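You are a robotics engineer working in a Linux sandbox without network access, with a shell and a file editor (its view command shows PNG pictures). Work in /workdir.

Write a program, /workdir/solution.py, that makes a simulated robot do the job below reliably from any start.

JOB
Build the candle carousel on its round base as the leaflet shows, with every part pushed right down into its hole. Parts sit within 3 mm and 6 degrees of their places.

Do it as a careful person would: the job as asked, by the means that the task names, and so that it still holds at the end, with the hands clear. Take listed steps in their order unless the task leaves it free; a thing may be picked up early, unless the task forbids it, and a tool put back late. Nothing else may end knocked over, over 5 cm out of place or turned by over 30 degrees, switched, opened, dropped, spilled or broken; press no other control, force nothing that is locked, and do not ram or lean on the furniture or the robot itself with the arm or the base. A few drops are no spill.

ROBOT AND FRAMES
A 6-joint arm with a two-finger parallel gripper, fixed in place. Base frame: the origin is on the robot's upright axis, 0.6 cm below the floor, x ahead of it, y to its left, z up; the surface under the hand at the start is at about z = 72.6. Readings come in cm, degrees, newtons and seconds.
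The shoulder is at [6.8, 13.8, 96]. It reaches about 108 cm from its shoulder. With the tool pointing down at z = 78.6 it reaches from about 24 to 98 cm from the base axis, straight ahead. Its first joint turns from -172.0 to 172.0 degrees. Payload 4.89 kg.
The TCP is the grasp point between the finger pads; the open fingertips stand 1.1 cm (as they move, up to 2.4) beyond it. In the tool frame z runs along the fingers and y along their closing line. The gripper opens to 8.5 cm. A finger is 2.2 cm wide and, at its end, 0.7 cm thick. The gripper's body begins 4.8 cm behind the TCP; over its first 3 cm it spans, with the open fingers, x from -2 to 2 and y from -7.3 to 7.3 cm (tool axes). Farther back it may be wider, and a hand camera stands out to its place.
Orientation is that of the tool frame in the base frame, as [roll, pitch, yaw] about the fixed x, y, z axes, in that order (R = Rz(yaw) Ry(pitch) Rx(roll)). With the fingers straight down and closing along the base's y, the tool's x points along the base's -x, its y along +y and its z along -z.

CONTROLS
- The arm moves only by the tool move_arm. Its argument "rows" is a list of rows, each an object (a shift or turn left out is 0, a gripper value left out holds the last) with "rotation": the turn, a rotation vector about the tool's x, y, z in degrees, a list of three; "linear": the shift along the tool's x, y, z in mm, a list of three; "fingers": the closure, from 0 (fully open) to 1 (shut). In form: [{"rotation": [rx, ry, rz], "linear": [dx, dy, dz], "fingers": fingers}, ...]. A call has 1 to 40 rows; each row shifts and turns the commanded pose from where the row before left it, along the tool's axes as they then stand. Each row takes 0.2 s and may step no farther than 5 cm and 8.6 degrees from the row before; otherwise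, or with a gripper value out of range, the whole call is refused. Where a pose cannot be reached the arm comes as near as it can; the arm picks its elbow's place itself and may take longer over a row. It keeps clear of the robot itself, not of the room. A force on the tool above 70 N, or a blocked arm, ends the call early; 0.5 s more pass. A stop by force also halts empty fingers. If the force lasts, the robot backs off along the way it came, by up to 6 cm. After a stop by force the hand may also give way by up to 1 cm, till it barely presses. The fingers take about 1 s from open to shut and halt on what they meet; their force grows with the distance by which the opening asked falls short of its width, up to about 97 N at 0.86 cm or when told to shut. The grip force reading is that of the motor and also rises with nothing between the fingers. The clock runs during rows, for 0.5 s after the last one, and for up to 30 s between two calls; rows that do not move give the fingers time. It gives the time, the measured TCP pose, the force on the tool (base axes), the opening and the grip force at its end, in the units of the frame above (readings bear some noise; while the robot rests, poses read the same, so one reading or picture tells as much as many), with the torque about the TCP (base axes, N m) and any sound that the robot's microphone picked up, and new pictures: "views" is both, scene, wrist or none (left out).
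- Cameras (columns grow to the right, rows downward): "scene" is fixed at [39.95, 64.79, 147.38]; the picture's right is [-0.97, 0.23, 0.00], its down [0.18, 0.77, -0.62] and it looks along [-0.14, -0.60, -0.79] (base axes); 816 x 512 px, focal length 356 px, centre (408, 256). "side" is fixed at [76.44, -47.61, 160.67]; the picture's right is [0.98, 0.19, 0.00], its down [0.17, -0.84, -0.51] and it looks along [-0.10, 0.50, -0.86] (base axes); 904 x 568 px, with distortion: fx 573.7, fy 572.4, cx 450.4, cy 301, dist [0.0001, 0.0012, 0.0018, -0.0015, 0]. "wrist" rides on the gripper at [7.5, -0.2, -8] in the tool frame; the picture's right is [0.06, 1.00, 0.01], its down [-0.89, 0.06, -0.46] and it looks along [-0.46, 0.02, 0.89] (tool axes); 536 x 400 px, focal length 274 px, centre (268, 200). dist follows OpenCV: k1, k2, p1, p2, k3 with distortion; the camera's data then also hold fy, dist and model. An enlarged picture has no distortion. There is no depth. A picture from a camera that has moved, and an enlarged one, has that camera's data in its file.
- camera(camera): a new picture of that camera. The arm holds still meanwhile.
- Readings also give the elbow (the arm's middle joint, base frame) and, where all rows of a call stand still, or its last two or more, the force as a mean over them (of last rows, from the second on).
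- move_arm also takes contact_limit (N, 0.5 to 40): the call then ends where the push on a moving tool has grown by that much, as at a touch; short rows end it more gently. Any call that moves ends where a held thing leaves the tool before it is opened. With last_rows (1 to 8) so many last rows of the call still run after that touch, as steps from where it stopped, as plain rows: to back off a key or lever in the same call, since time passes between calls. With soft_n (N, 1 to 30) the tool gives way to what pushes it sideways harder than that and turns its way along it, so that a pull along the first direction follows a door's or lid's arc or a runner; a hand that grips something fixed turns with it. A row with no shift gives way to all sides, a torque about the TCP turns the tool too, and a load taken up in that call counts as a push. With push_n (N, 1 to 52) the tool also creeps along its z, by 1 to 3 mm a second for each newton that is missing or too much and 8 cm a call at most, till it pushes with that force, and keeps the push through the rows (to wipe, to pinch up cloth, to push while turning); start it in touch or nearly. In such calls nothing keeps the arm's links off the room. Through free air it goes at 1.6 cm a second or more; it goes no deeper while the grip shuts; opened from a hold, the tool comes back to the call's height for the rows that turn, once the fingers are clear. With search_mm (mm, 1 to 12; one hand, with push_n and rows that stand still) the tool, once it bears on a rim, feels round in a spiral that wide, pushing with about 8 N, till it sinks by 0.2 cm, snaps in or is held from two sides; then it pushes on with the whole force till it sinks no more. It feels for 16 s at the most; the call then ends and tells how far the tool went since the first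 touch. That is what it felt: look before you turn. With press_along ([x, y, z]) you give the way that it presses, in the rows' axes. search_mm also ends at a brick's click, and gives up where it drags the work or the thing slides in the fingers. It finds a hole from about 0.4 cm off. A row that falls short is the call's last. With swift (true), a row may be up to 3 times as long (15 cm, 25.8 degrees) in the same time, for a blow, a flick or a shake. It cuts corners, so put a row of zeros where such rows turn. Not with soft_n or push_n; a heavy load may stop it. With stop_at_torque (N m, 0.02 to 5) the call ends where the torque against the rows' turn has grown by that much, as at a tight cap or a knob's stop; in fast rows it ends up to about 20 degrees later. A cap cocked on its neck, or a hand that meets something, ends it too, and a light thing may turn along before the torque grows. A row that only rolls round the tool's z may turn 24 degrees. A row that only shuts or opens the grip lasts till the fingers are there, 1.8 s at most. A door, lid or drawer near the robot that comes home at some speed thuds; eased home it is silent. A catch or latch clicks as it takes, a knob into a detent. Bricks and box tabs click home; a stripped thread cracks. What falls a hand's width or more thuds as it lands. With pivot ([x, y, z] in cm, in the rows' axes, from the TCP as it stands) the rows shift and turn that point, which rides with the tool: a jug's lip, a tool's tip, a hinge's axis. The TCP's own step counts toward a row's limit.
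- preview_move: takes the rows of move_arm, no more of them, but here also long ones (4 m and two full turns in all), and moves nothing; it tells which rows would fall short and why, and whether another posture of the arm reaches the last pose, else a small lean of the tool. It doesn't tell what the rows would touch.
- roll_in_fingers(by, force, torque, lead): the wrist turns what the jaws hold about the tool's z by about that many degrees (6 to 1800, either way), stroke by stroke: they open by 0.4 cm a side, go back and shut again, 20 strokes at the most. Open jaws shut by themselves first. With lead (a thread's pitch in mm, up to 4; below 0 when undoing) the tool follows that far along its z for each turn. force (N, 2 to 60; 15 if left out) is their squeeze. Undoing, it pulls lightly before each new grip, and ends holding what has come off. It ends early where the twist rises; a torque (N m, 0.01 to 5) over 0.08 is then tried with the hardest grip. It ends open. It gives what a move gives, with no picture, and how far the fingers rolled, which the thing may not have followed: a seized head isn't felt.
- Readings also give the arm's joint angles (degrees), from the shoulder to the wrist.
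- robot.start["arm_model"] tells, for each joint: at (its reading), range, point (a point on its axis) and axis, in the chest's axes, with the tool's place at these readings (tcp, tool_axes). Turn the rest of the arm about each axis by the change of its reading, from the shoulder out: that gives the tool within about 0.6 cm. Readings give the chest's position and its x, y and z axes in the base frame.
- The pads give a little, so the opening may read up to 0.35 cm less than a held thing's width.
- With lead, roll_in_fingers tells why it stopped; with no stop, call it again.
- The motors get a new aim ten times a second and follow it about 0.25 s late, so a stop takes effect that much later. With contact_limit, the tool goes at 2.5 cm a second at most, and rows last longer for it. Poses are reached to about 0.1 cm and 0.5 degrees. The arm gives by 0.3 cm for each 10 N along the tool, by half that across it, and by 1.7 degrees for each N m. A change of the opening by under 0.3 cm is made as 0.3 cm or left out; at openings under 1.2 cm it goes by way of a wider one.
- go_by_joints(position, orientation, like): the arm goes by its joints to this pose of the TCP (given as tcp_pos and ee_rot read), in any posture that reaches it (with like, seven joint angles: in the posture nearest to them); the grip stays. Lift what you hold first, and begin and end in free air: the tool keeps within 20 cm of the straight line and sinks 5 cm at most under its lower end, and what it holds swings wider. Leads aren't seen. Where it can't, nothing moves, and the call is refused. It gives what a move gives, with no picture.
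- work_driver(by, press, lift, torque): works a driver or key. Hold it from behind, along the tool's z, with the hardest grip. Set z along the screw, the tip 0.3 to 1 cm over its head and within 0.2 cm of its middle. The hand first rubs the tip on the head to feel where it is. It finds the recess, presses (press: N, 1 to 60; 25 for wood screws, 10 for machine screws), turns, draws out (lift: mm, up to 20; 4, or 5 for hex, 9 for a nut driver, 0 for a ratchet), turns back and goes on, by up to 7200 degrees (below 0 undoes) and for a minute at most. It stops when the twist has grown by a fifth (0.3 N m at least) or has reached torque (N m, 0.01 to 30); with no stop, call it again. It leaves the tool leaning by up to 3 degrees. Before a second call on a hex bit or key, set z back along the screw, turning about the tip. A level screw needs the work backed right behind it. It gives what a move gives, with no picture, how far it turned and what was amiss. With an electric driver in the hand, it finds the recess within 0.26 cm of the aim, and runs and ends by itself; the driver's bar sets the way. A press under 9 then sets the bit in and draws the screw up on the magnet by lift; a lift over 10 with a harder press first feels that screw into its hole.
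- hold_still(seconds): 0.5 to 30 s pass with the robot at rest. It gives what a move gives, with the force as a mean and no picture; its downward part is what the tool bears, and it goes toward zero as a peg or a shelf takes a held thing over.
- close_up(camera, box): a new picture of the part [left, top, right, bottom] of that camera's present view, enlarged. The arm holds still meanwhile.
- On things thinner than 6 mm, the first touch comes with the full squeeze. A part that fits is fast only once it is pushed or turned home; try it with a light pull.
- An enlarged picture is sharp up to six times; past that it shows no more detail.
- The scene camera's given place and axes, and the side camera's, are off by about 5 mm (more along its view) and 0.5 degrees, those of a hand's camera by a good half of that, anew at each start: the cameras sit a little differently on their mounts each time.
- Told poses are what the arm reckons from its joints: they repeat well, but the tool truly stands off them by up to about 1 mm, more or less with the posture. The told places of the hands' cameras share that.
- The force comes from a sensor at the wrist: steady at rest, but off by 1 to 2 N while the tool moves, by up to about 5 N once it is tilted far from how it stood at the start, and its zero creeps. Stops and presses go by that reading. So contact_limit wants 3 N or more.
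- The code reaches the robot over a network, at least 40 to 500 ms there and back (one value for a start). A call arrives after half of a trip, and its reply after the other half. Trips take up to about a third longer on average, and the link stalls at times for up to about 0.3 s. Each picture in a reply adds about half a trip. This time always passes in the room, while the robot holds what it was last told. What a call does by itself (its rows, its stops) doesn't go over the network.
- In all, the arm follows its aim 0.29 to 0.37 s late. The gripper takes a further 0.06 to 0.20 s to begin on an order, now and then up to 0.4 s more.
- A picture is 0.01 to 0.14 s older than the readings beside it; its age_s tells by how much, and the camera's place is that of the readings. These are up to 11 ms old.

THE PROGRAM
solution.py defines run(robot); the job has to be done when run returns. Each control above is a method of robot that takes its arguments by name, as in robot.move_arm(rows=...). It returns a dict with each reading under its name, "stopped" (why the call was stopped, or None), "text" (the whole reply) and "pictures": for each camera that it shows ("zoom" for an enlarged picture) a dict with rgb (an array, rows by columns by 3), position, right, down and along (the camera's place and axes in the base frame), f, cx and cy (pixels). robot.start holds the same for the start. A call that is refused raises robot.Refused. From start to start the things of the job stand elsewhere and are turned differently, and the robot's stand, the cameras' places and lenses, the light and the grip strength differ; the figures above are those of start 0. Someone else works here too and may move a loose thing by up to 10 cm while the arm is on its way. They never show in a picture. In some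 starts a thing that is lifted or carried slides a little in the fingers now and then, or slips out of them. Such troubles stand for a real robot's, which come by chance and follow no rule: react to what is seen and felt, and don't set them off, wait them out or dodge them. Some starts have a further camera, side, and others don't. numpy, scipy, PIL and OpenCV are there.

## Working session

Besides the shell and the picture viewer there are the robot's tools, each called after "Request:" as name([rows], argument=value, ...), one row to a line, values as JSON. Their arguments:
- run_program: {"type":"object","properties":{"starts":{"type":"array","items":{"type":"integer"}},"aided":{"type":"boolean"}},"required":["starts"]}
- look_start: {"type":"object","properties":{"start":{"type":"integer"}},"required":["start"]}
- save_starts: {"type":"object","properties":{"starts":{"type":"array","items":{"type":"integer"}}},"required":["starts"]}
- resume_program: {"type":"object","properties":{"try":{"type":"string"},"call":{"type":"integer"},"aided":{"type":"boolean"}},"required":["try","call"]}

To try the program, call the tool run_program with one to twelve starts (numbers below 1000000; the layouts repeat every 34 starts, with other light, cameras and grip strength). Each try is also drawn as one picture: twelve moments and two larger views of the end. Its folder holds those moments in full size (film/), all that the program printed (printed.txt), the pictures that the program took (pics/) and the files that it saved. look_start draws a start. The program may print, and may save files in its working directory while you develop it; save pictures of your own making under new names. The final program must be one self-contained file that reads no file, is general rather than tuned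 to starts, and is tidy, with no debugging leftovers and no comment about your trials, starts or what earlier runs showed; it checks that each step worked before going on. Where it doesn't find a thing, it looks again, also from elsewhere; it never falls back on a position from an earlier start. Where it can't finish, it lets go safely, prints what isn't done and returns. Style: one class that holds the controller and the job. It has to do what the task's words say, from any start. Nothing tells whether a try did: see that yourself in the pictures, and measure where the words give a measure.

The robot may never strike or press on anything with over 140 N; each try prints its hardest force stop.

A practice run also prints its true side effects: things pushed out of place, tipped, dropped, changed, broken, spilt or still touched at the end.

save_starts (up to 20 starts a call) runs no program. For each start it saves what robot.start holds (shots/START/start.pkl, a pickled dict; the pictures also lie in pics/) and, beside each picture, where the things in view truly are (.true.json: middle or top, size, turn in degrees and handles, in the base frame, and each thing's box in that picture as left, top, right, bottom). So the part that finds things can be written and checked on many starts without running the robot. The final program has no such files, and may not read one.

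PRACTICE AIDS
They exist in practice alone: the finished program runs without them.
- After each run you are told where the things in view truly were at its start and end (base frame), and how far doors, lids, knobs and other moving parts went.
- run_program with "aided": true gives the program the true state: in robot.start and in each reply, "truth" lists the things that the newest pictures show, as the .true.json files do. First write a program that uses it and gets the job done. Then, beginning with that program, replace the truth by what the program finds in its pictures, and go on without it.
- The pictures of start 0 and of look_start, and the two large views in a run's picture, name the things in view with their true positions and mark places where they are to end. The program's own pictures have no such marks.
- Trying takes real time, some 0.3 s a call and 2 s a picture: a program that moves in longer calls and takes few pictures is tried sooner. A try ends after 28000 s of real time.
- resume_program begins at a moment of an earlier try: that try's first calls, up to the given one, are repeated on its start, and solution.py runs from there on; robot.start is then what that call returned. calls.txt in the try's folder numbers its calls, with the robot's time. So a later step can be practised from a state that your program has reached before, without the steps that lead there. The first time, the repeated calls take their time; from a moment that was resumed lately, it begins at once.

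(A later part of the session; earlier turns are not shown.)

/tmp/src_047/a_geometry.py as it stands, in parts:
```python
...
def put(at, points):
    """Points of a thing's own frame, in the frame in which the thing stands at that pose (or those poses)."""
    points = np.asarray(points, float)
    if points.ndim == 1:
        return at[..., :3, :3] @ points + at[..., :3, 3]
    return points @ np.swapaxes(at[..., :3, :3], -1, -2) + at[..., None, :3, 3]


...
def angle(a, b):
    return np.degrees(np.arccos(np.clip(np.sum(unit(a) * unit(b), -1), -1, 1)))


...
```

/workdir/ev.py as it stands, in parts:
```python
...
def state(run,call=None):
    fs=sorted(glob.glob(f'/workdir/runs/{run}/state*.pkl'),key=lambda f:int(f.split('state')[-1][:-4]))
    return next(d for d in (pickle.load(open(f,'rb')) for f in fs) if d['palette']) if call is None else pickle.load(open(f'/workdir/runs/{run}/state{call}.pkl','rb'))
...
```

```bash
cd /workdir; python3 lg.py 047_start6038 | sed -n '8,30p' | cut -c1-420; for d in runs/047_*; do echo ${d: -4} $(tail -1 $d/log.txt); done; python3 lg.py 047_start6029 | grep -E "^(cros|vane5|None)" | cut -c1-420; grep -h stayed=.*lifted runs/047_*/log.txt | awk '{print $4,$5}' | tr '\n' ';'
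```

```text
pill0 c194 #58 t20 $0.4 d-0.22 d-0.23 66 c216 NOTE pull=[-0.10 0.04 -2.60] p0.94/13 p0.92/15 p0.41/19 p-0.18/20 p-0.76/20 SLID#73[-0.49, -0.0, -1.57] s0.53
pill1 c227 #76 t20 $0.3 d-0.23 d-0.26 84 c248 NOTE pull=[-0.28 -0.20 -3.05] p0.95/14 p0.75/22 p0.55/23 p0.31/24 p0.11/24 p-0.01/24 p-0.17/24 p-0.40/24 SLID#94[-0.48, 0.01, -1.26] s0.28 97 c262 TROUBLE what=the pillar isn't seen in its hole
pill1 c262 #119 SORT n6 pi0.92 pi0.90
pill2 c328 120 c329 NOTE top=2.02 down=0.92 p0.83/21 p0.84/26 p0.78/37 p0.74/39 p0.05/45 p0.05/51 128 c343 NOTE stopped=stopped in row 5: the held thing left the tool; the commanded pose is now the measured o #136 SORT n6 pi0.88
pill2 c356 137 c357 NOTE top=2.06 down=0.88 p0.75/20 p0.75/26 p0.59/36 p0.59/39 p0.02/45 p0.02/51 #152 SORT n6 
pill2 c383 #153 t20 $0.3 d-0.17 d-0.61 p0.54/14 p0.54/17 p0.01/21 p-0.35/24 s0.61
pill3 c410 #168 t20 $0.4 d-0.20 d-0.27 176 c431 NOTE pull=[-0.42 0.68 -2.86] p0.97/15 p0.59/22 p0.17/23 p-0.27/23 s0.53 low:pillar0.36 #193 SORT n8 
cros0 c452 #194 t0 $1.0 d-0.22 d-0.23 p5.72/24 p1.51/13 SLID#206[-0.77, 0.06, -0.88] 207 c486 NOTE stopped=stopped in row 3: the held thing left the tool; the commanded pose is now the measured o 208 c488 NOTE stayed=0.10 lifted=0.22 209 c489 TROUBLE what=the cross isn't seen in the fingers
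cros0 c489 low:cross0.09 #231 SORT n9 pi0.91 cr5.17
cand0 c555 232 c556 NOTE top=inf down=0.91 #243 SORT n9 pi0.89 cr5.18
cand0 c568 244 c569 NOTE top=inf down=0.89 #255 SORT n9 pi0.90 cr5.18
cand0 c581 256 c582 NOTE top=inf down=0.90 #267 SORT n9 pi0.88 cr5.18
cand0 c594 #268 t2 $0.0 p5.19/13 p2.41/20 SLID#273[0.5, 0.06, 0.86] 274 c612 NOTE stayed=0.12 lifted=0.09 275 c613 TROUBLE what=the cross isn't seen in the fingers
cand0 c613 low:cross0.09 #297 SORT n9 pi0.91 cr4.88
cand0 c679 #298 t0 $0.0 p4.89/8 p2.71/18 SLID#303[-1.19, -0.01, -1.38] 307 c699 NOTE stayed=0.57 lifted=0.19 308 c701 NOTE move=[0.01 0.01 0.00] turn=[-0.08 0.06 0.18] 309 c702 NOTE top=0.61 down=4.48 p3.76/20 p2.36/24 p1.65/30 p1.64/38 p1.37/50 315 c714 NOTE stopped=stopped in row 4: the held thing left the tool; the commanded pose is now the measured o p1.25/52 p1.26/40 p1.25/52 319 c717 NOTE stopped=stopped in row
cand0 c731 332 c732 NOTE top=0.95 down=1.23 p1.27/34 p1.27/39 p1.23/50 336 c742 NOTE stopped=stopped in row 3: the held thing left the tool; the commanded pose is now the measured o p1.30/54 #349 SORT n9 pi0.70 cr1.21
cand0 c756 350 c757 NOTE top=1.06 down=1.21 p1.27/28 p1.23/50 p1.23/53 354 c767 NOTE stopped=stopped in row 11: the held thing left the tool; the commanded pose is now the measured  #366 SORT n9 pi0.69 cr1.11
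cand0 c781 367 c782 NOTE top=1.07 down=1.11 p0.42/35 p0.42/39 p0.40/50 p0.39/53 #383 SORT n9 pi0.63 cr0.40
cand0 c806 #384 t20 $0.8 d-0.41 d-1.11 p0.14/13 p0.14/15 p0.12/24 s0.51
cand1 c833 #398 t20 $0.3 d-0.33 d-1.09 p0.11/14 p0.11/17 s0.55
cand2 c859 #411 t20 $0.3 d-0.42 d-1.16 p0.12/12 p0.12/15 s0.56
cand3 c884 #424 t20 $0.3 d-0.51 d-1.21 p0.06/13 p0.06/16 s0.58 #451 SORT n13 pi0.64 cr0.37
hub0 c921 #452 t1 $0.6 d-1.71 p-0.13/12 p-0.18/13 p-0.18/14 s0.69 #480 SORT n14 pi0.63 cr0.37
6020 TRUTH tu0 tr0 tr0 tr0 pi0 pi0 pi0 pi0 cr0 ca1 ca1 ca0 ca1 hu0 va3 va3
6021 TRUTH tu0 tr0 tr0 tr0 pi0 pi0 pi0 pi0 cr0 ca0 ca0 ca0 ca1 hu1 va4 va4
6024 TRUTH tu0 tr0 tr0 tr0 pi0 pi0 pi0 pi0 cr0 ca1 ca1 ca0 ca0 hu1 va3 va4
6025 TRUTH tu0 tr0 tr0 tr0 pi0 pi0 pi0 pi0 cr0 ca1 ca0 ca0 ca1 hu1 va4 va3
6029 TRUTH tu0 tr0 tr0 tr0 pi0 pi1 pi0 pi0 cr1 ca0 ca0 ca1 ca0 hu2 va6 va1
6036 TRUTH tu0 tr0 tr0 tr0 pi0 pi0 pi0 pi0 cr0 ca1 ca0 ca0 ca1 hu0 va3 va3
6038 TRUTH tu2 tr2 tr2 tr2 pi2 pi2 pi2 pi2 cr3 ca0 ca1 ca0 ca0 hu1 va4 va2
6039 TRUTH tu0 tr0 tr0 tr0 pi0 pi0 pi0 pi0 cr0 ca0 ca0 ca0 ca1 hu0 va3 va3
6049 TRUTH tu0 tr0 tr0 tr0 pi0 pi0 pi0 pi0 cr0 ca1 ca0 ca1 ca0 hu1 va4 va3
cros0 c298 #110 t0 $1.4 d-0.34 p5.90/2 121 c328 NOTE stayed=0.51 lifted=0.21 122 c330 NOTE move=[-0.06 -0.04 0.00] turn=[-0.04 -0.24 -0.02] 123 c331 NOTE top=0.61 down=5.91 p5.96/21 p5.95/37 p5.10/42 p4.20/42 p3.45/42 p2.53/42 p1.64/42 p0.91/42 p0.12/44 p0.12/51 s0.35 #147 SORT n9 cr0.14
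vane5 c628 #295 t28 $6.5 d-1.28 p-0.03/7 s0.77 #327 SORT n20 ca0.14 cr0.16
None20 c662 parts 20 real 1523 cpu 146
None20 c665 parts 20 real 1530 cpu 146
stayed=0.64 lifted=0.27;stayed=0.58 lifted=0.18;stayed=0.56 lifted=0.22;stayed=0.59 lifted=0.26;stayed=0.51 lifted=0.21;stayed=0.56 lifted=0.26;stayed=0.10 lifted=0.22;stayed=0.12 lifted=0.09;stayed=0.57 lifted=0.19;stayed=0.67 lifted=0.22;stayed=0.63 lifted=0.18;
```

```bash
cd /workdir && cat > q80.py <<'E'
from ev import *
for d in sorted(glob.glob('runs/04[247]_*')):
    run=d[5:]; seen=None; out=[]
    for c in sorted(int(f.split('state')[-1][:-4]) for f in glob.glob(d+'/state*.pkl')):
        D=state(run,c); V=[p['pose'] for p in D['parts'] if p['kind']=='vane' and p['seat'] is not None]
        if len(V)<6: continue
        V=np.array(V); hub=[p['pose'] for p in D['parts'] if p['kind']=='hub'][0]
        m=put(V,np.array([7,0,0.6])); n=np.linalg.svd(m-m.mean(0))[2][2]; n*=np.sign(n[2])
        s='hub %.1f axes %.1f plane %.1f max %.1f'%(angle(hub[:3,2],Z),angle(V[:,:3,2].mean(0),Z),angle(n,Z),angle(V[:,:3,2],Z).max())
        if s!=seen: out.append(s)
        seen=s
    print(run,' > '.join(out),open(d+'/log.txt').read().split()[-3:])
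E
python3 q80.py
```

```text
042_start374 hub 0.5 axes 0.3 plane 0.3 max 3.6 ['hu0', 'va3', 'va4']
042_start4175 hub 0.7 axes 0.2 plane 0.2 max 3.6 ['hu0', 'va3', 'va3']
042_start5004 hub 0.1 axes 0.4 plane 0.2 max 3.7 ['hu0', 'va3', 'va3']
042_start5008 hub 3.0 axes 2.3 plane 2.3 max 5.5 > hub 0.3 axes 0.4 plane 0.5 max 3.8 ['hu0', 'va3', 'va3']
042_start5022 hub 1.3 axes 1.9 plane 1.1 max 6.5 ['hu1', 'va4', 'va3']
042_start5024 hub 0.3 axes 0.5 plane 0.4 max 3.8 ['hu0', 'va3', 'va3']
042_start5026 hub 0.5 axes 0.4 plane 0.1 max 3.3 ['hu0', 'va3', 'va3']
042_start5027 hub 1.8 axes 2.5 plane 2.5 max 5.6 > hub 0.7 axes 0.5 plane 0.6 max 4.1 ['hu0', 'va3', 'va3']
042_start784 hub 1.1 axes 1.3 plane 1.4 max 4.7 ['hu2', 'va3', 'va4']
044_start6019 hub 2.5 axes 0.5 plane 0.1 max 4.9 > hub 0.9 axes 0.4 plane 0.1 max 4.5 ['hu0', 'va3', 'va3']
044_start6022 hub 1.1 axes 0.4 plane 0.6 max 3.9 ['hu1', 'va4', 'va3']
044_start6023  ['hu0', 'va30', 'va31']
044_start6026 hub 0.8 axes 0.5 plane 0.6 max 3.8 ['hu1', 'va4', 'va3']
044_start6027 hub 0.5 axes 0.1 plane 0.1 max 3.3 ['hu0', 'va3', 'va3']
044_start6029 hub 3.1 axes 3.3 plane 3.2 max 6.4 > hub 0.9 axes 1.0 plane 1.0 max 4.2 ['hu1', 'va4', 'va3']
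044_start6030 hub 0.3 axes 0.4 plane 0.3 max 3.5 ['hu0', 'va4', 'va3']
044_start6031 hub 2.1 axes 2.3 plane 2.3 max 5.5 > hub 0.8 axes 0.4 plane 0.4 max 3.5 ['hu0', 'va3', 'va4']
044_start6032 hub 3.2 axes 3.0 plane 2.9 max 6.2 > hub 0.8 axes 0.8 plane 0.9 max 4.0 ['hu1', 'va3', 'va3']
047_start6020 hub 0.6 axes 0.3 plane 0.3 max 3.6 ['hu0', 'va3', 'va3']
047_start6021 hub 0.7 axes 0.9 plane 0.8 max 4.0 ['hu1', 'va4', 'va4']
047_start6024 hub 1.5 axes 0.8 plane 0.7 max 4.0 ['hu1', 'va3', 'va4']
047_start6025 hub 1.0 axes 0.7 plane 0.7 max 3.8 ['hu1', 'va4', 'va3']
047_start6029 hub 1.4 axes 2.2 plane 2.2 max 5.5 ['hu2', 'va6', 'va1']
047_start6036 hub 0.0 axes 0.2 plane 0.0 max 3.4 ['hu0', 'va3', 'va3']
047_start6038 hub 1.3 axes 1.6 plane 1.4 max 4.5 ['hu1', 'va4', 'va2']
047_start6039 hub 0.2 axes 0.4 plane 0.2 max 3.4 ['hu0', 'va3', 'va3']
047_start6049 hub 1.1 axes 0.7 plane 0.9 max 4.2 ['hu1', 'va4', 'va3']
```

```bash
cd /workdir && ls && wc -l src/* && cat mk.sh && cat dev_run.py && cat ed.py
```

```text
M0.npy
__pycache__
base.py
cal0.py
d1.py
d2.py
d3.py
d4.py
d5.py
dev_run.py
dev_survey.py
dims.py
dry.py
dv.py
e1.py
ed.py
ev.py
h_0.npy
h_34.npy
lay.py
lg.py
lib0.py
mk.sh
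mont.py
pics
q1.py
q10.py
q11.py
q12.py
q13.py
q14.py
q15.py
q16.py
q17.py
q18.py
q19.py
q2.py
q20.py
q21.py
q22.py
q23.py
q24.py
q25.py
q26.py
q27.py
q28.py
q29.py
q3.py
q30.py
q31.py
q32.py
q33.py
q34.py
q35.py
q36.py
q37.py
q38.py
q39.py
q4.py
q40.py
q41.py
q42.py
q43.py
q44.py
q45.py
q46.py
q47.py
q48.py
q49.py
q5.py
q50.py
q51.py
q52.py
q53.py
q6.py
q60.py
q61.py
q62.py
q63.py
q64.py
q65.py
q66.py
q67.py
q7.py
q70.py
q71.py
q72.py
q73.py
q74.py
q75.py
q76.py
q77.py
q78.py
q79.py
q8.py
q80.py
q9.py
runs
shots
solution.py
src
start0
t1.py
t2.py
tools_sum.py
tr.py
trays.pkl
v
   277 src/a_geometry.py
    88 src/b_things.py
   160 src/c_arm.py
   138 src/d_vision.py
   291 src/e_finding.py
   153 src/g_grips.py
   209 src/m_controller.py
   697 src/n_job.py
  2013 total
#!/bin/bash
# mk.sh [state file]
cd /workdir; cat src/[a-y]_*.py dev_run.py > solution.py
if [ -n "$1" ]; then python3 -c "print('RESUME =',repr(open('$1','rb').read()))" >> solution.py; fi


# ---- development harness
import pickle, time, os, traceback
DBG = 0
RESUME = DROP = EXP = None
_S = Record(calls=0, n=0, truth=None, t0=time.time(), out=open('log.txt', 'w'), b=None, shots=[])
np.set_printoptions(suppress=True, linewidth=200, precision=2)
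def _fmt(v):
    if isinstance(v, np.ndarray): return '[' + ' '.join('%.2f' % x for x in v.ravel()) + ']'
    return '%.2f' % v if isinstance(v, (float, np.floating)) else str(v)
def _th(t): return dict(kind=t.kind, pose=t.pose, scale=t.shape.scale, seat=t.seat)
def LOG(tag, view=None, things=(), **k):
    _S.n += 1
    print(f'{_S.n} c{_S.calls} {tag}', *[f'{a}={_fmt(v)}' for a, v in k.items()], file=_S.out, flush=True)
    if view is not None:
        pickle.dump(dict(tag=tag, shot=view.shot, things=[_th(t) for t in things], all=[_th(t) for t in _S.b.fixed + _S.b.parts], k=k), open(f'ev{_S.n}.pkl', 'wb'))
def SAY(b, tag, names=(), pts=None):
    if names: b.picture(pts)
    print(tag, f's{len(_S.shots)-1}', b.tool[:3, 3], 'F', b.force, 'gap', b.gap, *[f"{t['centre']} t{t['tilt']} {t['foot_top_z']}" for t in _S.last.get('truth') or [] if any(n in t['name'] for n in names) and np.linalg.norm(np.array(t['centre']) - b.tool[:3, 3]) < 12])
def MARK(b, kind):
    if _S.calls > 1250: b.idle = 99
    print(f'== {kind} {len(b.seated(kind))} call {_S.calls} parts {len(b.parts)} real {time.time()-_S.t0:.0f} cpu {time.process_time():.0f}', file=_S.out, flush=True)
    pickle.dump(dict(fixed=[_th(t) for t in b.fixed], parts=[_th(t) for t in b.parts], mount=b.mount, scale=b.scale, palette=b.palette and vars(b.palette)), open(f'state{_S.calls}.pkl', 'wb'))
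def run(robot):
    _S.rng, _S.dropped = np.random.default_rng(int(abs(np.sum(robot.start['tcp_pos'])) * 100) + int(sum(np.sum(p['rgb']) for p in robot.start['pictures'].values()))), []
    class R:
        def __getattr__(s, n):
            f = getattr(robot, n)
            if n in ('start', 'Refused'): return f
            def g(**k):
                _S.calls += 1
                b = _S.b
                if DROP and n == 'move_arm' and b.held and len(k) == 1 and len(k['rows']) > 14 and 'fingers' not in k['rows'][0] and _S.rng.random() < DROP.get(b.held.kind, 0) / (1 + 3 * _S.dropped.count(b.held.kind)):
                    cut = _S.rng.integers(2, len(k['rows'])); _S.dropped.append(b.held.kind)
                    r = _S.last = f(rows=k['rows'][:cut][:37] + [{'fingers': closure(b.gap + 1.0)}, STILL, {'fingers': 1.0}])
                    r['stopped'] = 'the held thing left the tool'
                    LOG('NOTE', drop=b.held.kind, at=put(inv(b.tray.pose), np.array(r['tcp_pos'])))
                    return r
                r = f(**k); _S.last = r
                if n == 'preview_move':
                    if 'every row' not in r['text']: LOG('PREVIEW', text=r['text'][:200])
                else:
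                    extra = {a: v for a, v in r.items() if 'sound' in a or 'hear' in a}
                    if r.get('stopped') and 'contact_limit' not in k or extra: LOG('NOTE', stopped=r.get('stopped'), **extra)
                return r
            return g
    class B(CarouselBuilder):
        def picture(s, points=None):
            v = super().picture(points); p = dict(list(_S.last['pictures'].values())[0]); v.shot = len(_S.shots); _S.shots.append(0)
            p['rgb'] = cv2.imencode('.png', np.asarray(p['rgb'], np.uint8))[1]
            pickle.dump(dict(pic=p, tool=s.tool, gap=s.gap, mount=s.mount, truth=_S.last.get('truth'), call=_S.calls), open(f'shot{v.shot}.pkl', 'wb'))
            return v
    b = _S.b = B(R())
    if RESUME:
        D = pickle.loads(RESUME)
        def mk(d):
            t = thing_at(d['kind'], d['pose'], d['scale']); t.seat = d['seat']; return t
        b.fixed, b.parts = [mk(d) for d in D['fixed']], [mk(d) for d in D['parts']]
        b.tray, b.mount, b.scale, b.palette = b.fixed[0], D['mount'], D['scale'], Record(**D['palette'])
        if len(b.fixed) < 4: b.fixed.append(thing_at('base', b.tray.pose, b.scale))
        b.leaflet, b.base = b.fixed[2:]
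    try:
        EXP(b) if EXP else b.build()
    except Exception:
        print(traceback.format_exc()[-600:]); print(traceback.format_exc(), file=_S.out, flush=True)
    MARK(b, None)
    if _S.last.get('truth'): print('TRUTH', ' '.join(f"{t['name'].split()[-1][:2]}{t['tilt']}" for t in _S.last['truth']), file=_S.out, flush=True)
def sub(f,*pairs):
    import glob
    f=glob.glob(f'/workdir/src/{f}*')[0] if len(f)<3 else f
    s=open(f).read()
    for a,b in zip(pairs[::2],pairs[1::2]):
        if isinstance(a,tuple):
            i=s.index(a[0]); j=s.index(a[1],i) if a[1] else len(s); s=s[:i]+b+s[j:]
        else:
            assert s.count(a)==1,(s.count(a),a); s=s.replace(a,b)
    open(f,'w').write(s)
```

```bash
cd /workdir && sed -n 1,420p src/n_job.py
```

```text
    def missing(self, kind):
        return ORDER[kind] - sum(part.kind == kind for part in self.parts)

    def convincing(self, result, support=0.33):
        """Whether a fit shows that the thing is there. Less will do when it has been seen again and again."""
        return result.support > support - 0.04 * min(self.failures, 3)

    def search(self, views, centre=None):
        """Finds the parts that aren't accounted for, all over the table or near a place."""
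        x, y, z = spots = np.mgrid[-27:44:0.6, -41:64:0.6, -0.6:24:0.6].reshape(3, -1)
        zones = np.select([(x < 20) & (y < 38) & ((z < 11) | (np.hypot(x, y) < 11)), (x < 32) & (y < 45) & (z < 11),
                           (x > 1) & (z < 4) & (self.searching_widely() or centre is not None)], [1, 2, 3])
        spots = put(self.tray.pose, spots.T)
        behind = put(inv(self.leaflet.pose @ LEAFLET_LEAN), spots)
        zones[(behind[:, 0] > 0) & (abs(behind[:, 1]) < 22)] = 0
        if centre is not None:
            zones = 1 * ((zones > 0) & (np.linalg.norm(spots - centre, axis=1) < 16))
        kinds, known = ("turntable", "candle", "cross", "tree", "hub", "vane"), len(self.parts)
        quests = [*product((UPRIGHT, ANYHOW), kinds), *product((UPRIGHT, ANYHOW, ON_RACK), ["pillar"])]
        for zone, (stance, kind) in product(range(1, zones.max() + 1), quests):
            self.parts += find_parts(kind, self.missing(kind), stance, views, self.others(), spots[zones == zone])
            if zone == 1 and stance == UPRIGHT and self.missing(kind):
                self.search_holes(kind, views)
        for part in self.parts[known:]:
            match_holes(part, views, self.others(part))
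            fit(part, showing(views, part), self.others(part), 0.3)

    def search_holes(self, kind, views):
        """Looks for parts by their edges alone, in the holes that take them, where their colour may not stand out."""
        holder = self.holder(kind)
        places = list(holder.pose @ seats_of(kind, self.scale)) if holder else []
        if kind == "pillar":
            places += list(self.tray.pose @ shift((RACK_HOLES - SEATS[kind].depth * Z) * self.scale))
        for part in (thing_at(kind, at, self.scale) for at in places):
            if (self.missing(kind) and fit(part, showing(views, part), self.others(), 0.7).support > 0.36
                    and not overlaps(part, self.others())):
                self.parts.append(part)

    def survey(self):
        views = self.calibrate(self.find_tray() + self.look_round())
        self.palette = palette_of(views, self.tray)
        for view in views:
            view.colours = colours_in(view, self.palette)
        self.leaflet, self.base = find_leaflet(views, self.tray), thing_at("base", self.tray.pose, self.scale)
        self.set_tray(self.tray.pose, "tray")
        self.fixed[2:] = self.leaflet, self.base
        self.search(views)

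    def glance(self, *things, margin=1.0):
        """An enlarged picture of the things from where the hand stands."""
        points = np.vstack([put(thing.pose, thing.shape.skin) for thing in things])
        return self.picture((points[:, None] + ring(margin, 4)).reshape(-1, 3))

    def measure_grip(self, view):
        """Finds how the held part sits in the fingers, and tells how far it has slid.

        One picture tells little of the distance along the line of sight, so the part is taken to sit as before unless
        another pose fits clearly better.
        """
        part, closing = self.held, self.tool[:3, 1]
        pads = put(self.tool, (fingertip(self.gap) - 0.7) * Z)
        across, down = unit(np.cross(closing, pads - view.eye[:3, 3])), closing[2] * closing - Z
        axes = np.stack([across, closing, np.cross(across, closing)], 1)

        def tried(start, slack, doubt):
            trial = thing_at(part.kind, start, self.scale)
            trial.support = fit(trial, [view], self.others(), 0.4, slack, axes, centre=pads).support
            trial.moved = apart(part.shape, trial.pose, part.pose)
            trial.merit = trial.support + 0.3 * in_colour(trial, view) - 0.03 * trial.moved - doubt
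            return trial

        trials = [tried(part.pose, (0.03, 0.05, 0, 0.3, 0.3, 0.3), 0), tried(part.pose, (0.5, 0.1, 0, 2, 8, 2), 0.01)]
        has_slid = abs((put(trials[1].pose @ inv(part.pose), pads) - pads) @ across) > 0.15
        trials += [tried(shift(sag * down) @ about(pads, turn(closing, tip)) @ part.pose, (0.5, 0.1, 0.3, 2, 8, 2),
                         0.013 if has_slid else 0.11)
                   for sag, tip in [*product((0, 0.6, 1.2, 1.8, -0.6), (0, -12, 12, -28, 28)),
                                    *product((-1.8, -1.2, 2.4, 3), [0])]]
        best = max(trials, key=lambda trial: trial.merit)
        LOG("grip", view, [best], slid=best is not trials[0] and best is not trials[1], support=np.array([trials[0].support, best.support]), move=axes.T @ (put(best.pose @ inv(part.pose), pads) - pads), turn=np.degrees(axes.T @ rotvec(best.pose @ inv(part.pose))))
        if best.support < 0.25:
            self.check_hold()
            raise RuntimeError(f"the {part.kind} isn't seen in the fingers")
        part.pose, part.grip = best.pose, inv(self.tool) @ best.pose
        return best.moved

    # ------------------------------------------------------------ handling parts

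    def holder(self, kind):
        """The thing that takes parts of that kind, if it is in its place."""
        return next((thing for thing in [self.base] + self.seated() if thing.kind == SEATS[kind].holder), None)

    def seated(self, kind=None):
        return [part for part in self.parts if part.seat is not None and kind in (None, part.kind)]

    def free_seats(self, kind):
        """Every pose that a further part of that kind may take. The cramped seats by the leaflet come first."""
        seats = seats_of(kind, self.scale)
        for part in self.seated(kind):
            seats = seats[np.linalg.norm(seats[:, :3, 3] - part.seat[:3, 3], axis=1) > 0.5]
        seats = (seats[:, None] @ symmetries(kind)).reshape(-1, 4, 4)
        poses = self.holder(kind).pose @ seats
        toward = (inv(self.tray.pose) @ poses)[:, 0, 3]
        return Record(poses=poses, seats=seats, costs=0.3 * (toward.max() - toward), rise=SEATS[kind].depth + 2)

    def free_places(self, part):
        """Where a part may be laid down, with the cost of taking it from there to its seat."""
        places, onward = resting_places(part.kind, self.others(part), self.tray), 3.0
        if part.kind == self.due()[0] != "vane":
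            rests, which = np.unique(places.rests, return_inverse=True)
            ways = handlings(part.kind, self.scale, self.others(part), places.poses[rests], self.free_seats(part.kind),
                             np.zeros, 20.0)
            onward = np.array([way.cost for way in ways])[which]
        places.costs = places.costs + onward + 1
        return places

    def choose(self, parts, goals, bound=np.inf):
        """The best way to take one of the parts to one of the goals, if there is any that costs under the bound."""
        best = None
        for part in sorted(parts, key=lambda part: -part.pose[2, 2]):
            way, = handlings(part.kind, self.scale, self.others(part), part.pose[None], goals, self.whims, bound)
            if way.grip:
                best, bound = Record(**vars(way), part=part, goals=goals), way.cost
        return best

    def whims(self, count):
        """Random costs that grow while the work doesn't get on, so that a choice that failed isn't repeated."""
        return self.chance.random(count) * min(max(self.failures, self.idle / 2 - 2), 4)

    def settle(self, tool, within):
        """Brings the tool gently to a pose close by."""
        for _ in range(3):
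            if np.linalg.norm((self.tool[:3, 3] - tool[:3, 3]) * [1, 1, 0.3]) < within:
                break
            if self.slide(tool, 0.5, contact_limit=6):
                raise RuntimeError("the hand met something")

    def grasp(self, plan):
        """Goes to a part, looks at it once more and closes the fingers on it."""
        part, grip, width = plan.part, inv(plan.tool) @ plan.part.pose, plan.grip.width
        self.fingers(width + PLAY)
        if not self.travel(plan.tool @ shift(-BACK_OFF * Z)):
            raise RuntimeError(f"there is no clear way to the {part.kind}")
        seen, view = thing_at(part.kind, part.pose, self.scale), self.glance(part, margin=1.5)
        result = fit(seen, [view], self.others(part), 0.4, (0.3, 0.3, 0, 0, 0, 2))
        LOG("before", view, [seen], support=result.support, move=seen.pose[:3, 3] - part.pose[:3, 3], tilt=angle(plan.tool[:3, 2], -Z), cost=getattr(plan, "cost", 0.), skew=plan.grip.skew, grip=grip[:3, 3], axis=grip[:3, 2])
        if not self.convincing(result) or apart(part.shape, part.pose, seen.pose) > 0.5:
            raise RuntimeError(f"the {part.kind} isn't where it was")
        part.pose, tool = seen.pose, seen.pose @ inv(grip)
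        met = self.slide(tool @ shift(-1.5 * Z), 0.5, contact_limit=5) or self.slide(tool, 0.3, contact_limit=5)
        if not met or np.linalg.norm(self.tool[:3, 3] - tool[:3, 3]) < 0.25:
            gently = [{**STILL, "fingers": closure(width + share * PLAY)} for share in (0.6, 0.2, -0.25)]
            # The cross is held in its inner corners by the edges of the pads, where a hard squeeze would force it out.
            lightly = part.kind == "cross" and not plan.grip.skew
            self.send((gently + [STILL] if lightly else gently[:2] + [{"fingers": 1.0}]) + [STILL] * 5)
            LOG("shut", error=(inv(tool) @ self.tool)[:3, 3], gap=self.gap - width, force=self.force, squeeze=_S.last["grip_force"])
            if (0.12 if part.kind == "vane" else width - (0.17 if lightly else 0.35)) < self.gap < width + 0.3:
                self.held, self.weight = part, self.force
                part.grip, part.width, part.pinch = inv(self.tool) @ part.pose, self.gap, self.gap
                return
            self.fingers(max(self.gap, width) + PLAY)
        self.slide(tool @ shift(-BACK_OFF * Z), 0.6)
        raise RuntimeError(f"the fingers didn't get the {part.kind}")

    def release(self, part):
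        self.held = None
        self.fingers(part.width + PLAY)
        if part.kind == "cross":
            self.slip_off(part)
        self.slide(self.tool @ shift(-BACK_OFF * Z), 0.6)

    def slip_off(self, cross):
        """A finger may stay wedged in an inner corner of the cross and take it along. A short way down frees it."""
        level = self.tool
        for push in (10, 20, 30):
            self.slide(shift(-0.9 * Z) @ level, 0.1, contact_limit=push)
            self.slide(shift(0.9 * Z) @ level, 0.15)
            view = self.glance(cross)
            trials = [thing_at("cross", at, self.scale) for at in (cross.pose, self.tool @ inv(level) @ cross.pose)]
            stayed, lifted = (fit(trial, [view], self.others(cross), 0.8, (0.1, 0.5, 0.05, 1, 1, 5), level[:3, :3]).support
                              for trial in trials)
            LOG("NOTE", view, trials, stayed=stayed, lifted=lifted)
            if lifted < max(stayed, 0.3):
                break

    def take(self, plan):
        """Picks a part up, and tells whether it sits squarely in the fingers."""
        part = plan.part
        part.pose = plan.tool @ shift(-plan.aside * Y) @ inv(plan.grip.tool)
        self.grasp(plan)
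        squared = plan.grip.square and abs(self.gap - plan.grip.square.width) < 0.12
        part.grip = inv(plan.grip.square.tool) if squared else shift(plan.aside * Y) @ part.grip
        ways = np.vstack([Z, ring(0.5, 8, 0, 1), ring(1, 8, 0, 1)])
        room = [clearance(self.others(self.tray, self.base), shift(np.outer([1, 2, 3], way)) @ self.tool, self.gap, self.load(), 0.1)
                for way in ways]
        for lift in (3, 2):
            if self.slide(shift(lift * ways[np.round(np.sum(room, 1), 1).argmax()]) @ self.tool, 0.4):
                raise RuntimeError(f"the {part.kind} didn't come up")
            if self.measure_grip(self.glance(part)) < 1.0:
                break
        return squared and plan.grip.skew < 50 or not plan.grip.skew

    def carry(self, goals):
        """Brings the held part over the best of the goals, and tells which that is, if it gets to any."""
        part = self.held
        tools, loose = goals.poses @ inv(part.grip), [other for other in self.others(*self.fixed) if other.seat is None]
        costs = (goals.costs + access(self.others(), shift(0.15 * Z) @ tools, part.width, goals.rise)
                 + 20 * (distance_to(loose, put(goals.poses, part.shape.skin), 1.0).min(1) < 0.1)
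                 + np.abs(joints_for(tools) - joints_for(self.tool)).max(1) / 300 + self.whims(len(tools)))
        for index in np.argsort(costs)[:6]:
            if np.isfinite(costs[index]) and self.travel(shift(goals.rise * Z) @ tools[index]):
                return index
        return None

    def sight(self, part, holder):
        """A picture of a part at or over its seat, and what takes the part as that picture shows it."""
        near = put(holder.pose, holder.shape.points)
        near = near[(np.linalg.norm((near - part.pose[:3, 3])[:, :2], axis=1) < 8) & (near[:, 2] < part.pose[2, 3] + 3)]
        view = self.picture(np.vstack([near, put(part.pose, part.shape.skin)]))
        seen = thing_at(holder.kind, holder.pose, self.scale)
        others = self.others(holder, part) + [part]
        twist = 10 * (part.kind in ("tree", "vane"))
        slack = (0.2, 0.2, 0.1, 0, 0, 0.3) if holder is self.base else (0.2, 0.2, 0.05, 0.5, 0.5, twist)
        result = fit(seen, [view], others, 0.4, slack)
        LOG("holder", view, [seen, part], support=result.support, samples=result.samples, move=seen.pose[:3, 3] - holder.pose[:3, 3], turn=np.degrees(rotvec(seen.pose @ inv(holder.pose))))
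        if not self.convincing(result):
            if result.samples > 120:
                raise RuntimeError(f"the {holder.kind} isn't where it was")
            seen.pose = holder.pose
        if holder is not self.base:
            self.move_with(holder, seen.pose @ inv(holder.pose))
        return view, seen

    def move_with(self, holder, motion):
        """Notes that a part has moved, and with it all that it carries."""
        holder.pose = motion @ holder.pose
        for part in self.seated():
            if SEATS[part.kind].holder == holder.kind:
                self.move_with(part, motion)

    def aim(self, seat):
        """From pictures taken just over the seat, the tool poses at which the held part enters and is home."""
        part, holder, depth = self.held, self.holder(self.held.kind), SEATS[self.held.kind].depth * self.scale
        aside = {"cross": -3.0 * X, "hub": 3.5 * Y}.get(part.kind, 0 * Y)
        self.settle(shift((depth + 0.8) * Z) @ holder.pose @ seat @ inv(part.grip) @ shift(aside), 0.3)
        view, seen = self.sight(part, holder)
        self.measure_grip(view)
        home = seen.pose @ seat
        entry = shift(depth * Z) @ home
        if part.kind == "cross":
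            entry[:2, 3] = put(self.sight(part, self.holder("hub"))[1].pose, SHAFT_TOP * self.scale * Z)[:2]
        tools = np.stack([entry, home]) @ inv(part.grip)
        if clearance(self.others(), tools, self.gap).min() < -0.2:
            raise RuntimeError(f"the hand has no room as the {part.kind} now sits in it")
        self.settle(shift(0.6 * Z) @ tools[0], 1.0)
        return tools

    def enter(self, seat):
        """Lowers the held part gently till it is in its hole, and gives the tool pose at which it will be home."""
        kind, fitting = self.held.kind, SEATS[self.held.kind]
        for spread in (0.12, 0.24):
            entry, home = self.aim(seat)
            ray = self.held.pose[:3, 3] - (self.tool @ self.lens)[:3, 3]
            nudges = [0 * Z, *ring(spread, 6, np.degrees(np.arctan2(ray[1], ray[0])))[[3, 0, 2, 5, 4, 1]]]
            for count, nudge in enumerate(nudges):
                self.settle(shift(nudge + 0.3 * Z) @ entry, 0.06)
                self.weigh()
                inside = shift(nudge - (min(fitting.depth, 1.7) + 0.1) * Z) @ entry
                self.slide(inside, 0.2, contact_limit=4)
                LOG("down", nudge=nudge, off=self.tool[:3, 3] - entry[:3, 3], force=self.force - self.weight)
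                sunk = entry[2, 3] - self.tool[2, 3]
                if sunk > fitting.entered or sunk > 0.08 and self.fits_tightly(entry, inside):
                    return home
                if count == 0:
                    nudges.insert(1, np.clip(sunk * ray / ray[2], -0.4, 0.4) * [1, 1, 0])
                self.slide(shift((max(sunk, 0) + 0.5) * Z) @ self.tool, 0.3)
        raise RuntimeError(f"the {kind} doesn't find its hole")

    def fits_tightly(self, entry, inside):
        """Whether the held part has stopped in a tight hole, where it yields to a push and resists a pull, or on the rim."""
        fitting, touch = SEATS[self.held.kind], self.tool[2, 3]
        if self.held.kind in ("cross", "vane"):
            return False
        self.slide(inside, 0.1, contact_limit=fitting.push)
        LOG("down", off=self.tool[:3, 3] - entry[:3, 3], force=self.force - self.weight, firm=True)
        if entry[2, 3] - self.tool[2, 3] > (0.35 if self.tool[2, 3] < touch - 0.17 else fitting.entered):
            return True
        pushed = self.tool
        self.slide(shift((0.3 + 0.03 * max(self.force[2] - self.weight[2], 0)) * Z) @ pushed, 0.15)
        self.send([STILL] * 4)
        LOG("NOTE", pull=self.force - self.weight)
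        if self.force[2] > self.weight[2] - 1.2:
            return False
        self.slide(pushed, 0.15)
        return True

    def thread(self, cross, home):
        """Runs the held cross down the shaft as far as the light grip takes it, and lets go."""
        cross.pinch = 0.0
        try:
            self.fingers(cross.width - 0.65)
            self.slide(self.level_with(home), 0.2, contact_limit=8)
            for rise in (4.5, 2, 0):
                if self.tool[2, 3] > home[2, 3] + rise - 0.3:
                    met = self.slide(shift(rise * Z) @ home, 0.4, contact_limit=24)
                    LOG("push", off=self.tool[:3, 3] - home[:3, 3], force=self.force - self.weight, gap=self.gap, squeeze=_S.last["grip_force"])
                    if self.measure_grip(self.glance(cross)) > 0.35 or met:
                        break
            self.ease(cross)
        finally:
            self.release(cross)
        seen = thing_at("cross", cross.pose, self.scale)
        view = self.glance(cross)
        if self.convincing(fit(seen, [view], self.others(cross), 1.0, (0.3, 0.3, 0, 1, 1, 15))):
            LOG("NOTE", view, [seen], move=(seen.pose - cross.pose)[:3, 3], turn=np.degrees(rotvec(seen.pose @ inv(cross.pose))))
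            cross.pose = seen.pose

    def line_up(self, cross):
        """Takes the cross where it hangs on the shaft, and brings its holes over the pillars."""
        grip = grips("cross", self.scale)[0]
        tools = cross.pose @ symmetries("cross") @ grip.tool
        self.grasp(Record(part=cross, grip=grip, tool=tools[access(self.others(cross), tools, grip.width, 0).argmin()]))
        self.thread(cross, self.base.pose @ cross.seat @ inv(cross.grip))

    def level_with(self, home):
        """The pose right over a tool pose, at the tool's present height."""
        return shift((self.tool - home)[2, 3] * Z) @ home

    def press(self, part, home, shares):
        """Pushes a part till the tool is home, with growing shares of the part's usual push."""
        for share in shares:
            for _ in range(10):
                height, push = self.tool[2, 3], min(SEATS[part.kind].push * share, 52)
                rows = [STILL] * 5
                if part.kind == "cross" and height > home[2, 3] + OVER_PINS:
                    # The arm gives sideways under the push, and the shaft alone doesn't guide the cross.
                    rows = rows_along(self.tool, straight_line(self.tool, self.level_with(home), 0.2)) + rows[2:]
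                self.send(rows, push_n=push, press_along=(-self.tool[2, :3]).tolist())
                LOG("push", off=self.tool[:3, 3] - home[:3, 3], force=self.force - self.weight)
                if self.tool[2, 3] > height - 0.05 or self.tool[2, 3] < home[2, 3] - 0.2:
                    break
            if self.tool[2, 3] < home[2, 3] + 0.12:
                break
        self.ease(part)

    def push_on_top(self, part, seat, shares):
        """Pushes a part that stands in its hole down and straight, with the fingertips on top of it."""
        place, gap = top_of(part.kind, self.scale)
        if part.kind == "hub" and self.seated("vane"):
            place = place + top_of("vane", self.scale)[0] * Z
        if part.kind == "cross" and part.seat is not None:
            # With one arm down on its pillar already, the push goes to the arm that stands highest.
            arm = max(ring(6.8 * self.scale, 4), key=lambda hole: part.pose[2, :3] @ hole)
            place = place + arm * (part.pose[2, :3] @ arm > max(part.proud - 0.15, 0.07))
        top = pose((swing(part.pose[:3, 2], Z) @ part.pose)[:3, :3], put(part.pose, place))
        tools = top @ pushes(0 * Z, gap, (0,) if part.kind in ("cross", "hub") else (0, 12, 25))
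        askew = 90 - abs(angle(tools[:, None, :3, 0], (top @ symmetries(part.kind))[:, :3, 0]) - 90).max(1)
        costs = (access(self.others(), shift(0.6 * Z) @ tools, gap, BACK_OFF) + (angle(tools[:, :3, 2], -Z) + askew) / 10
                 + np.abs(joints_for(tools) - joints_for(self.tool)).max(1) / 100)
        touch = tools[costs.argmin()]
        home = shift(-part.proud * Z) @ touch
        if part.kind == "cross":
            home = self.base.pose @ seat @ shift(place) @ inv(top) @ touch
        self.fingers(gap)
        LOG("NOTE", top=costs.min(), down=(touch - home)[2, 3])
        if np.isfinite(costs.min()) and self.travel(shift(BACK_OFF * Z) @ touch):
            self.settle(shift(2 * Z) @ touch, 0.08)
            self.weigh()
            self.slide(shift(-0.1 * Z) @ touch, 0.3, contact_limit=5)
            self.slide(shift(-0.1 * Z) @ home, 0.4, contact_limit=SEATS[part.kind].push)
            self.press(part, home, shares)
            self.slide(shift(BACK_OFF * Z) @ self.tool, 0.4)

    def ease(self, part):
        """Takes the push off a part. The turntable tips when a tree is pushed, and is let come level again."""
        level = self.tool[2, 3] + 0.22 * (part.kind == "tree")
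        for _ in range(3):
            give = np.clip((self.force - self.weight) * [0.015, 0.015, 0.04], -0.3, 2)
            self.slide(shift(give + (level - self.tool[2, 3]) * Z) @ self.tool, 0.2)
            LOG("ease", off=self.tool[2, 3] - level, force=self.force - self.weight)
            if self.tool[2, 3] > level - 0.06:
                break

    def check_seat(self, part, seat):
        """Makes sure that a part that has just been let go stays in its hole."""
        part.pose = at_rest(part.kind, self.holder(part.kind), seat)
        view, holder = self.sight(part, self.holder(part.kind))
        result = fit(part, [view], self.others(part), 0.4, (0.03, 0.03, 0.1, 2, 2, 2), centre=part.pose[:3, 3])
        off = inv(holder.pose @ seat) @ part.pose
        LOG("seated", view, [part], support=np.array([result.support]), off=off[:3, 3], turn=np.degrees(rotvec(off)))
        if not self.convincing(result) or angle(off[:3, 2], Z) > 12:
            raise RuntimeError(f"the {part.kind} isn't seen in its hole")
        part.seat, part.proud = seat, 0.0

    def insert(self):
        """Puts the held part in, and tells whether it could be done as the part is held."""
        part, goals = self.held, self.free_seats(self.held.kind)
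        for _ in range(3):
            index = self.carry(goals)
            if index is None:
                return False
            if self.measure_grip(self.glance(part)) < 0.5:
                break
        seat = goals.seats[index]
        home = self.enter(seat)
        if part.kind == "cross":
            self.thread(part, home)
            self.push_on_top(part, seat, FIRST_PUSHES)
        else:
            self.press(part, home, FIRST_PUSHES)
            if abs(self.tool[2, 3] - home[2, 3]) > 0.4:
                self.measure_grip(self.glance(part))
                if angle(part.pose[:3, 2], Z) > 12:
                    raise RuntimeError(f"the {part.kind} has turned in the fingers")
            self.release(part)
        self.check_seat(part, seat)
        if len(self.seated(part.kind)) == ORDER[part.kind]:
            self.inspect()
        return True
```

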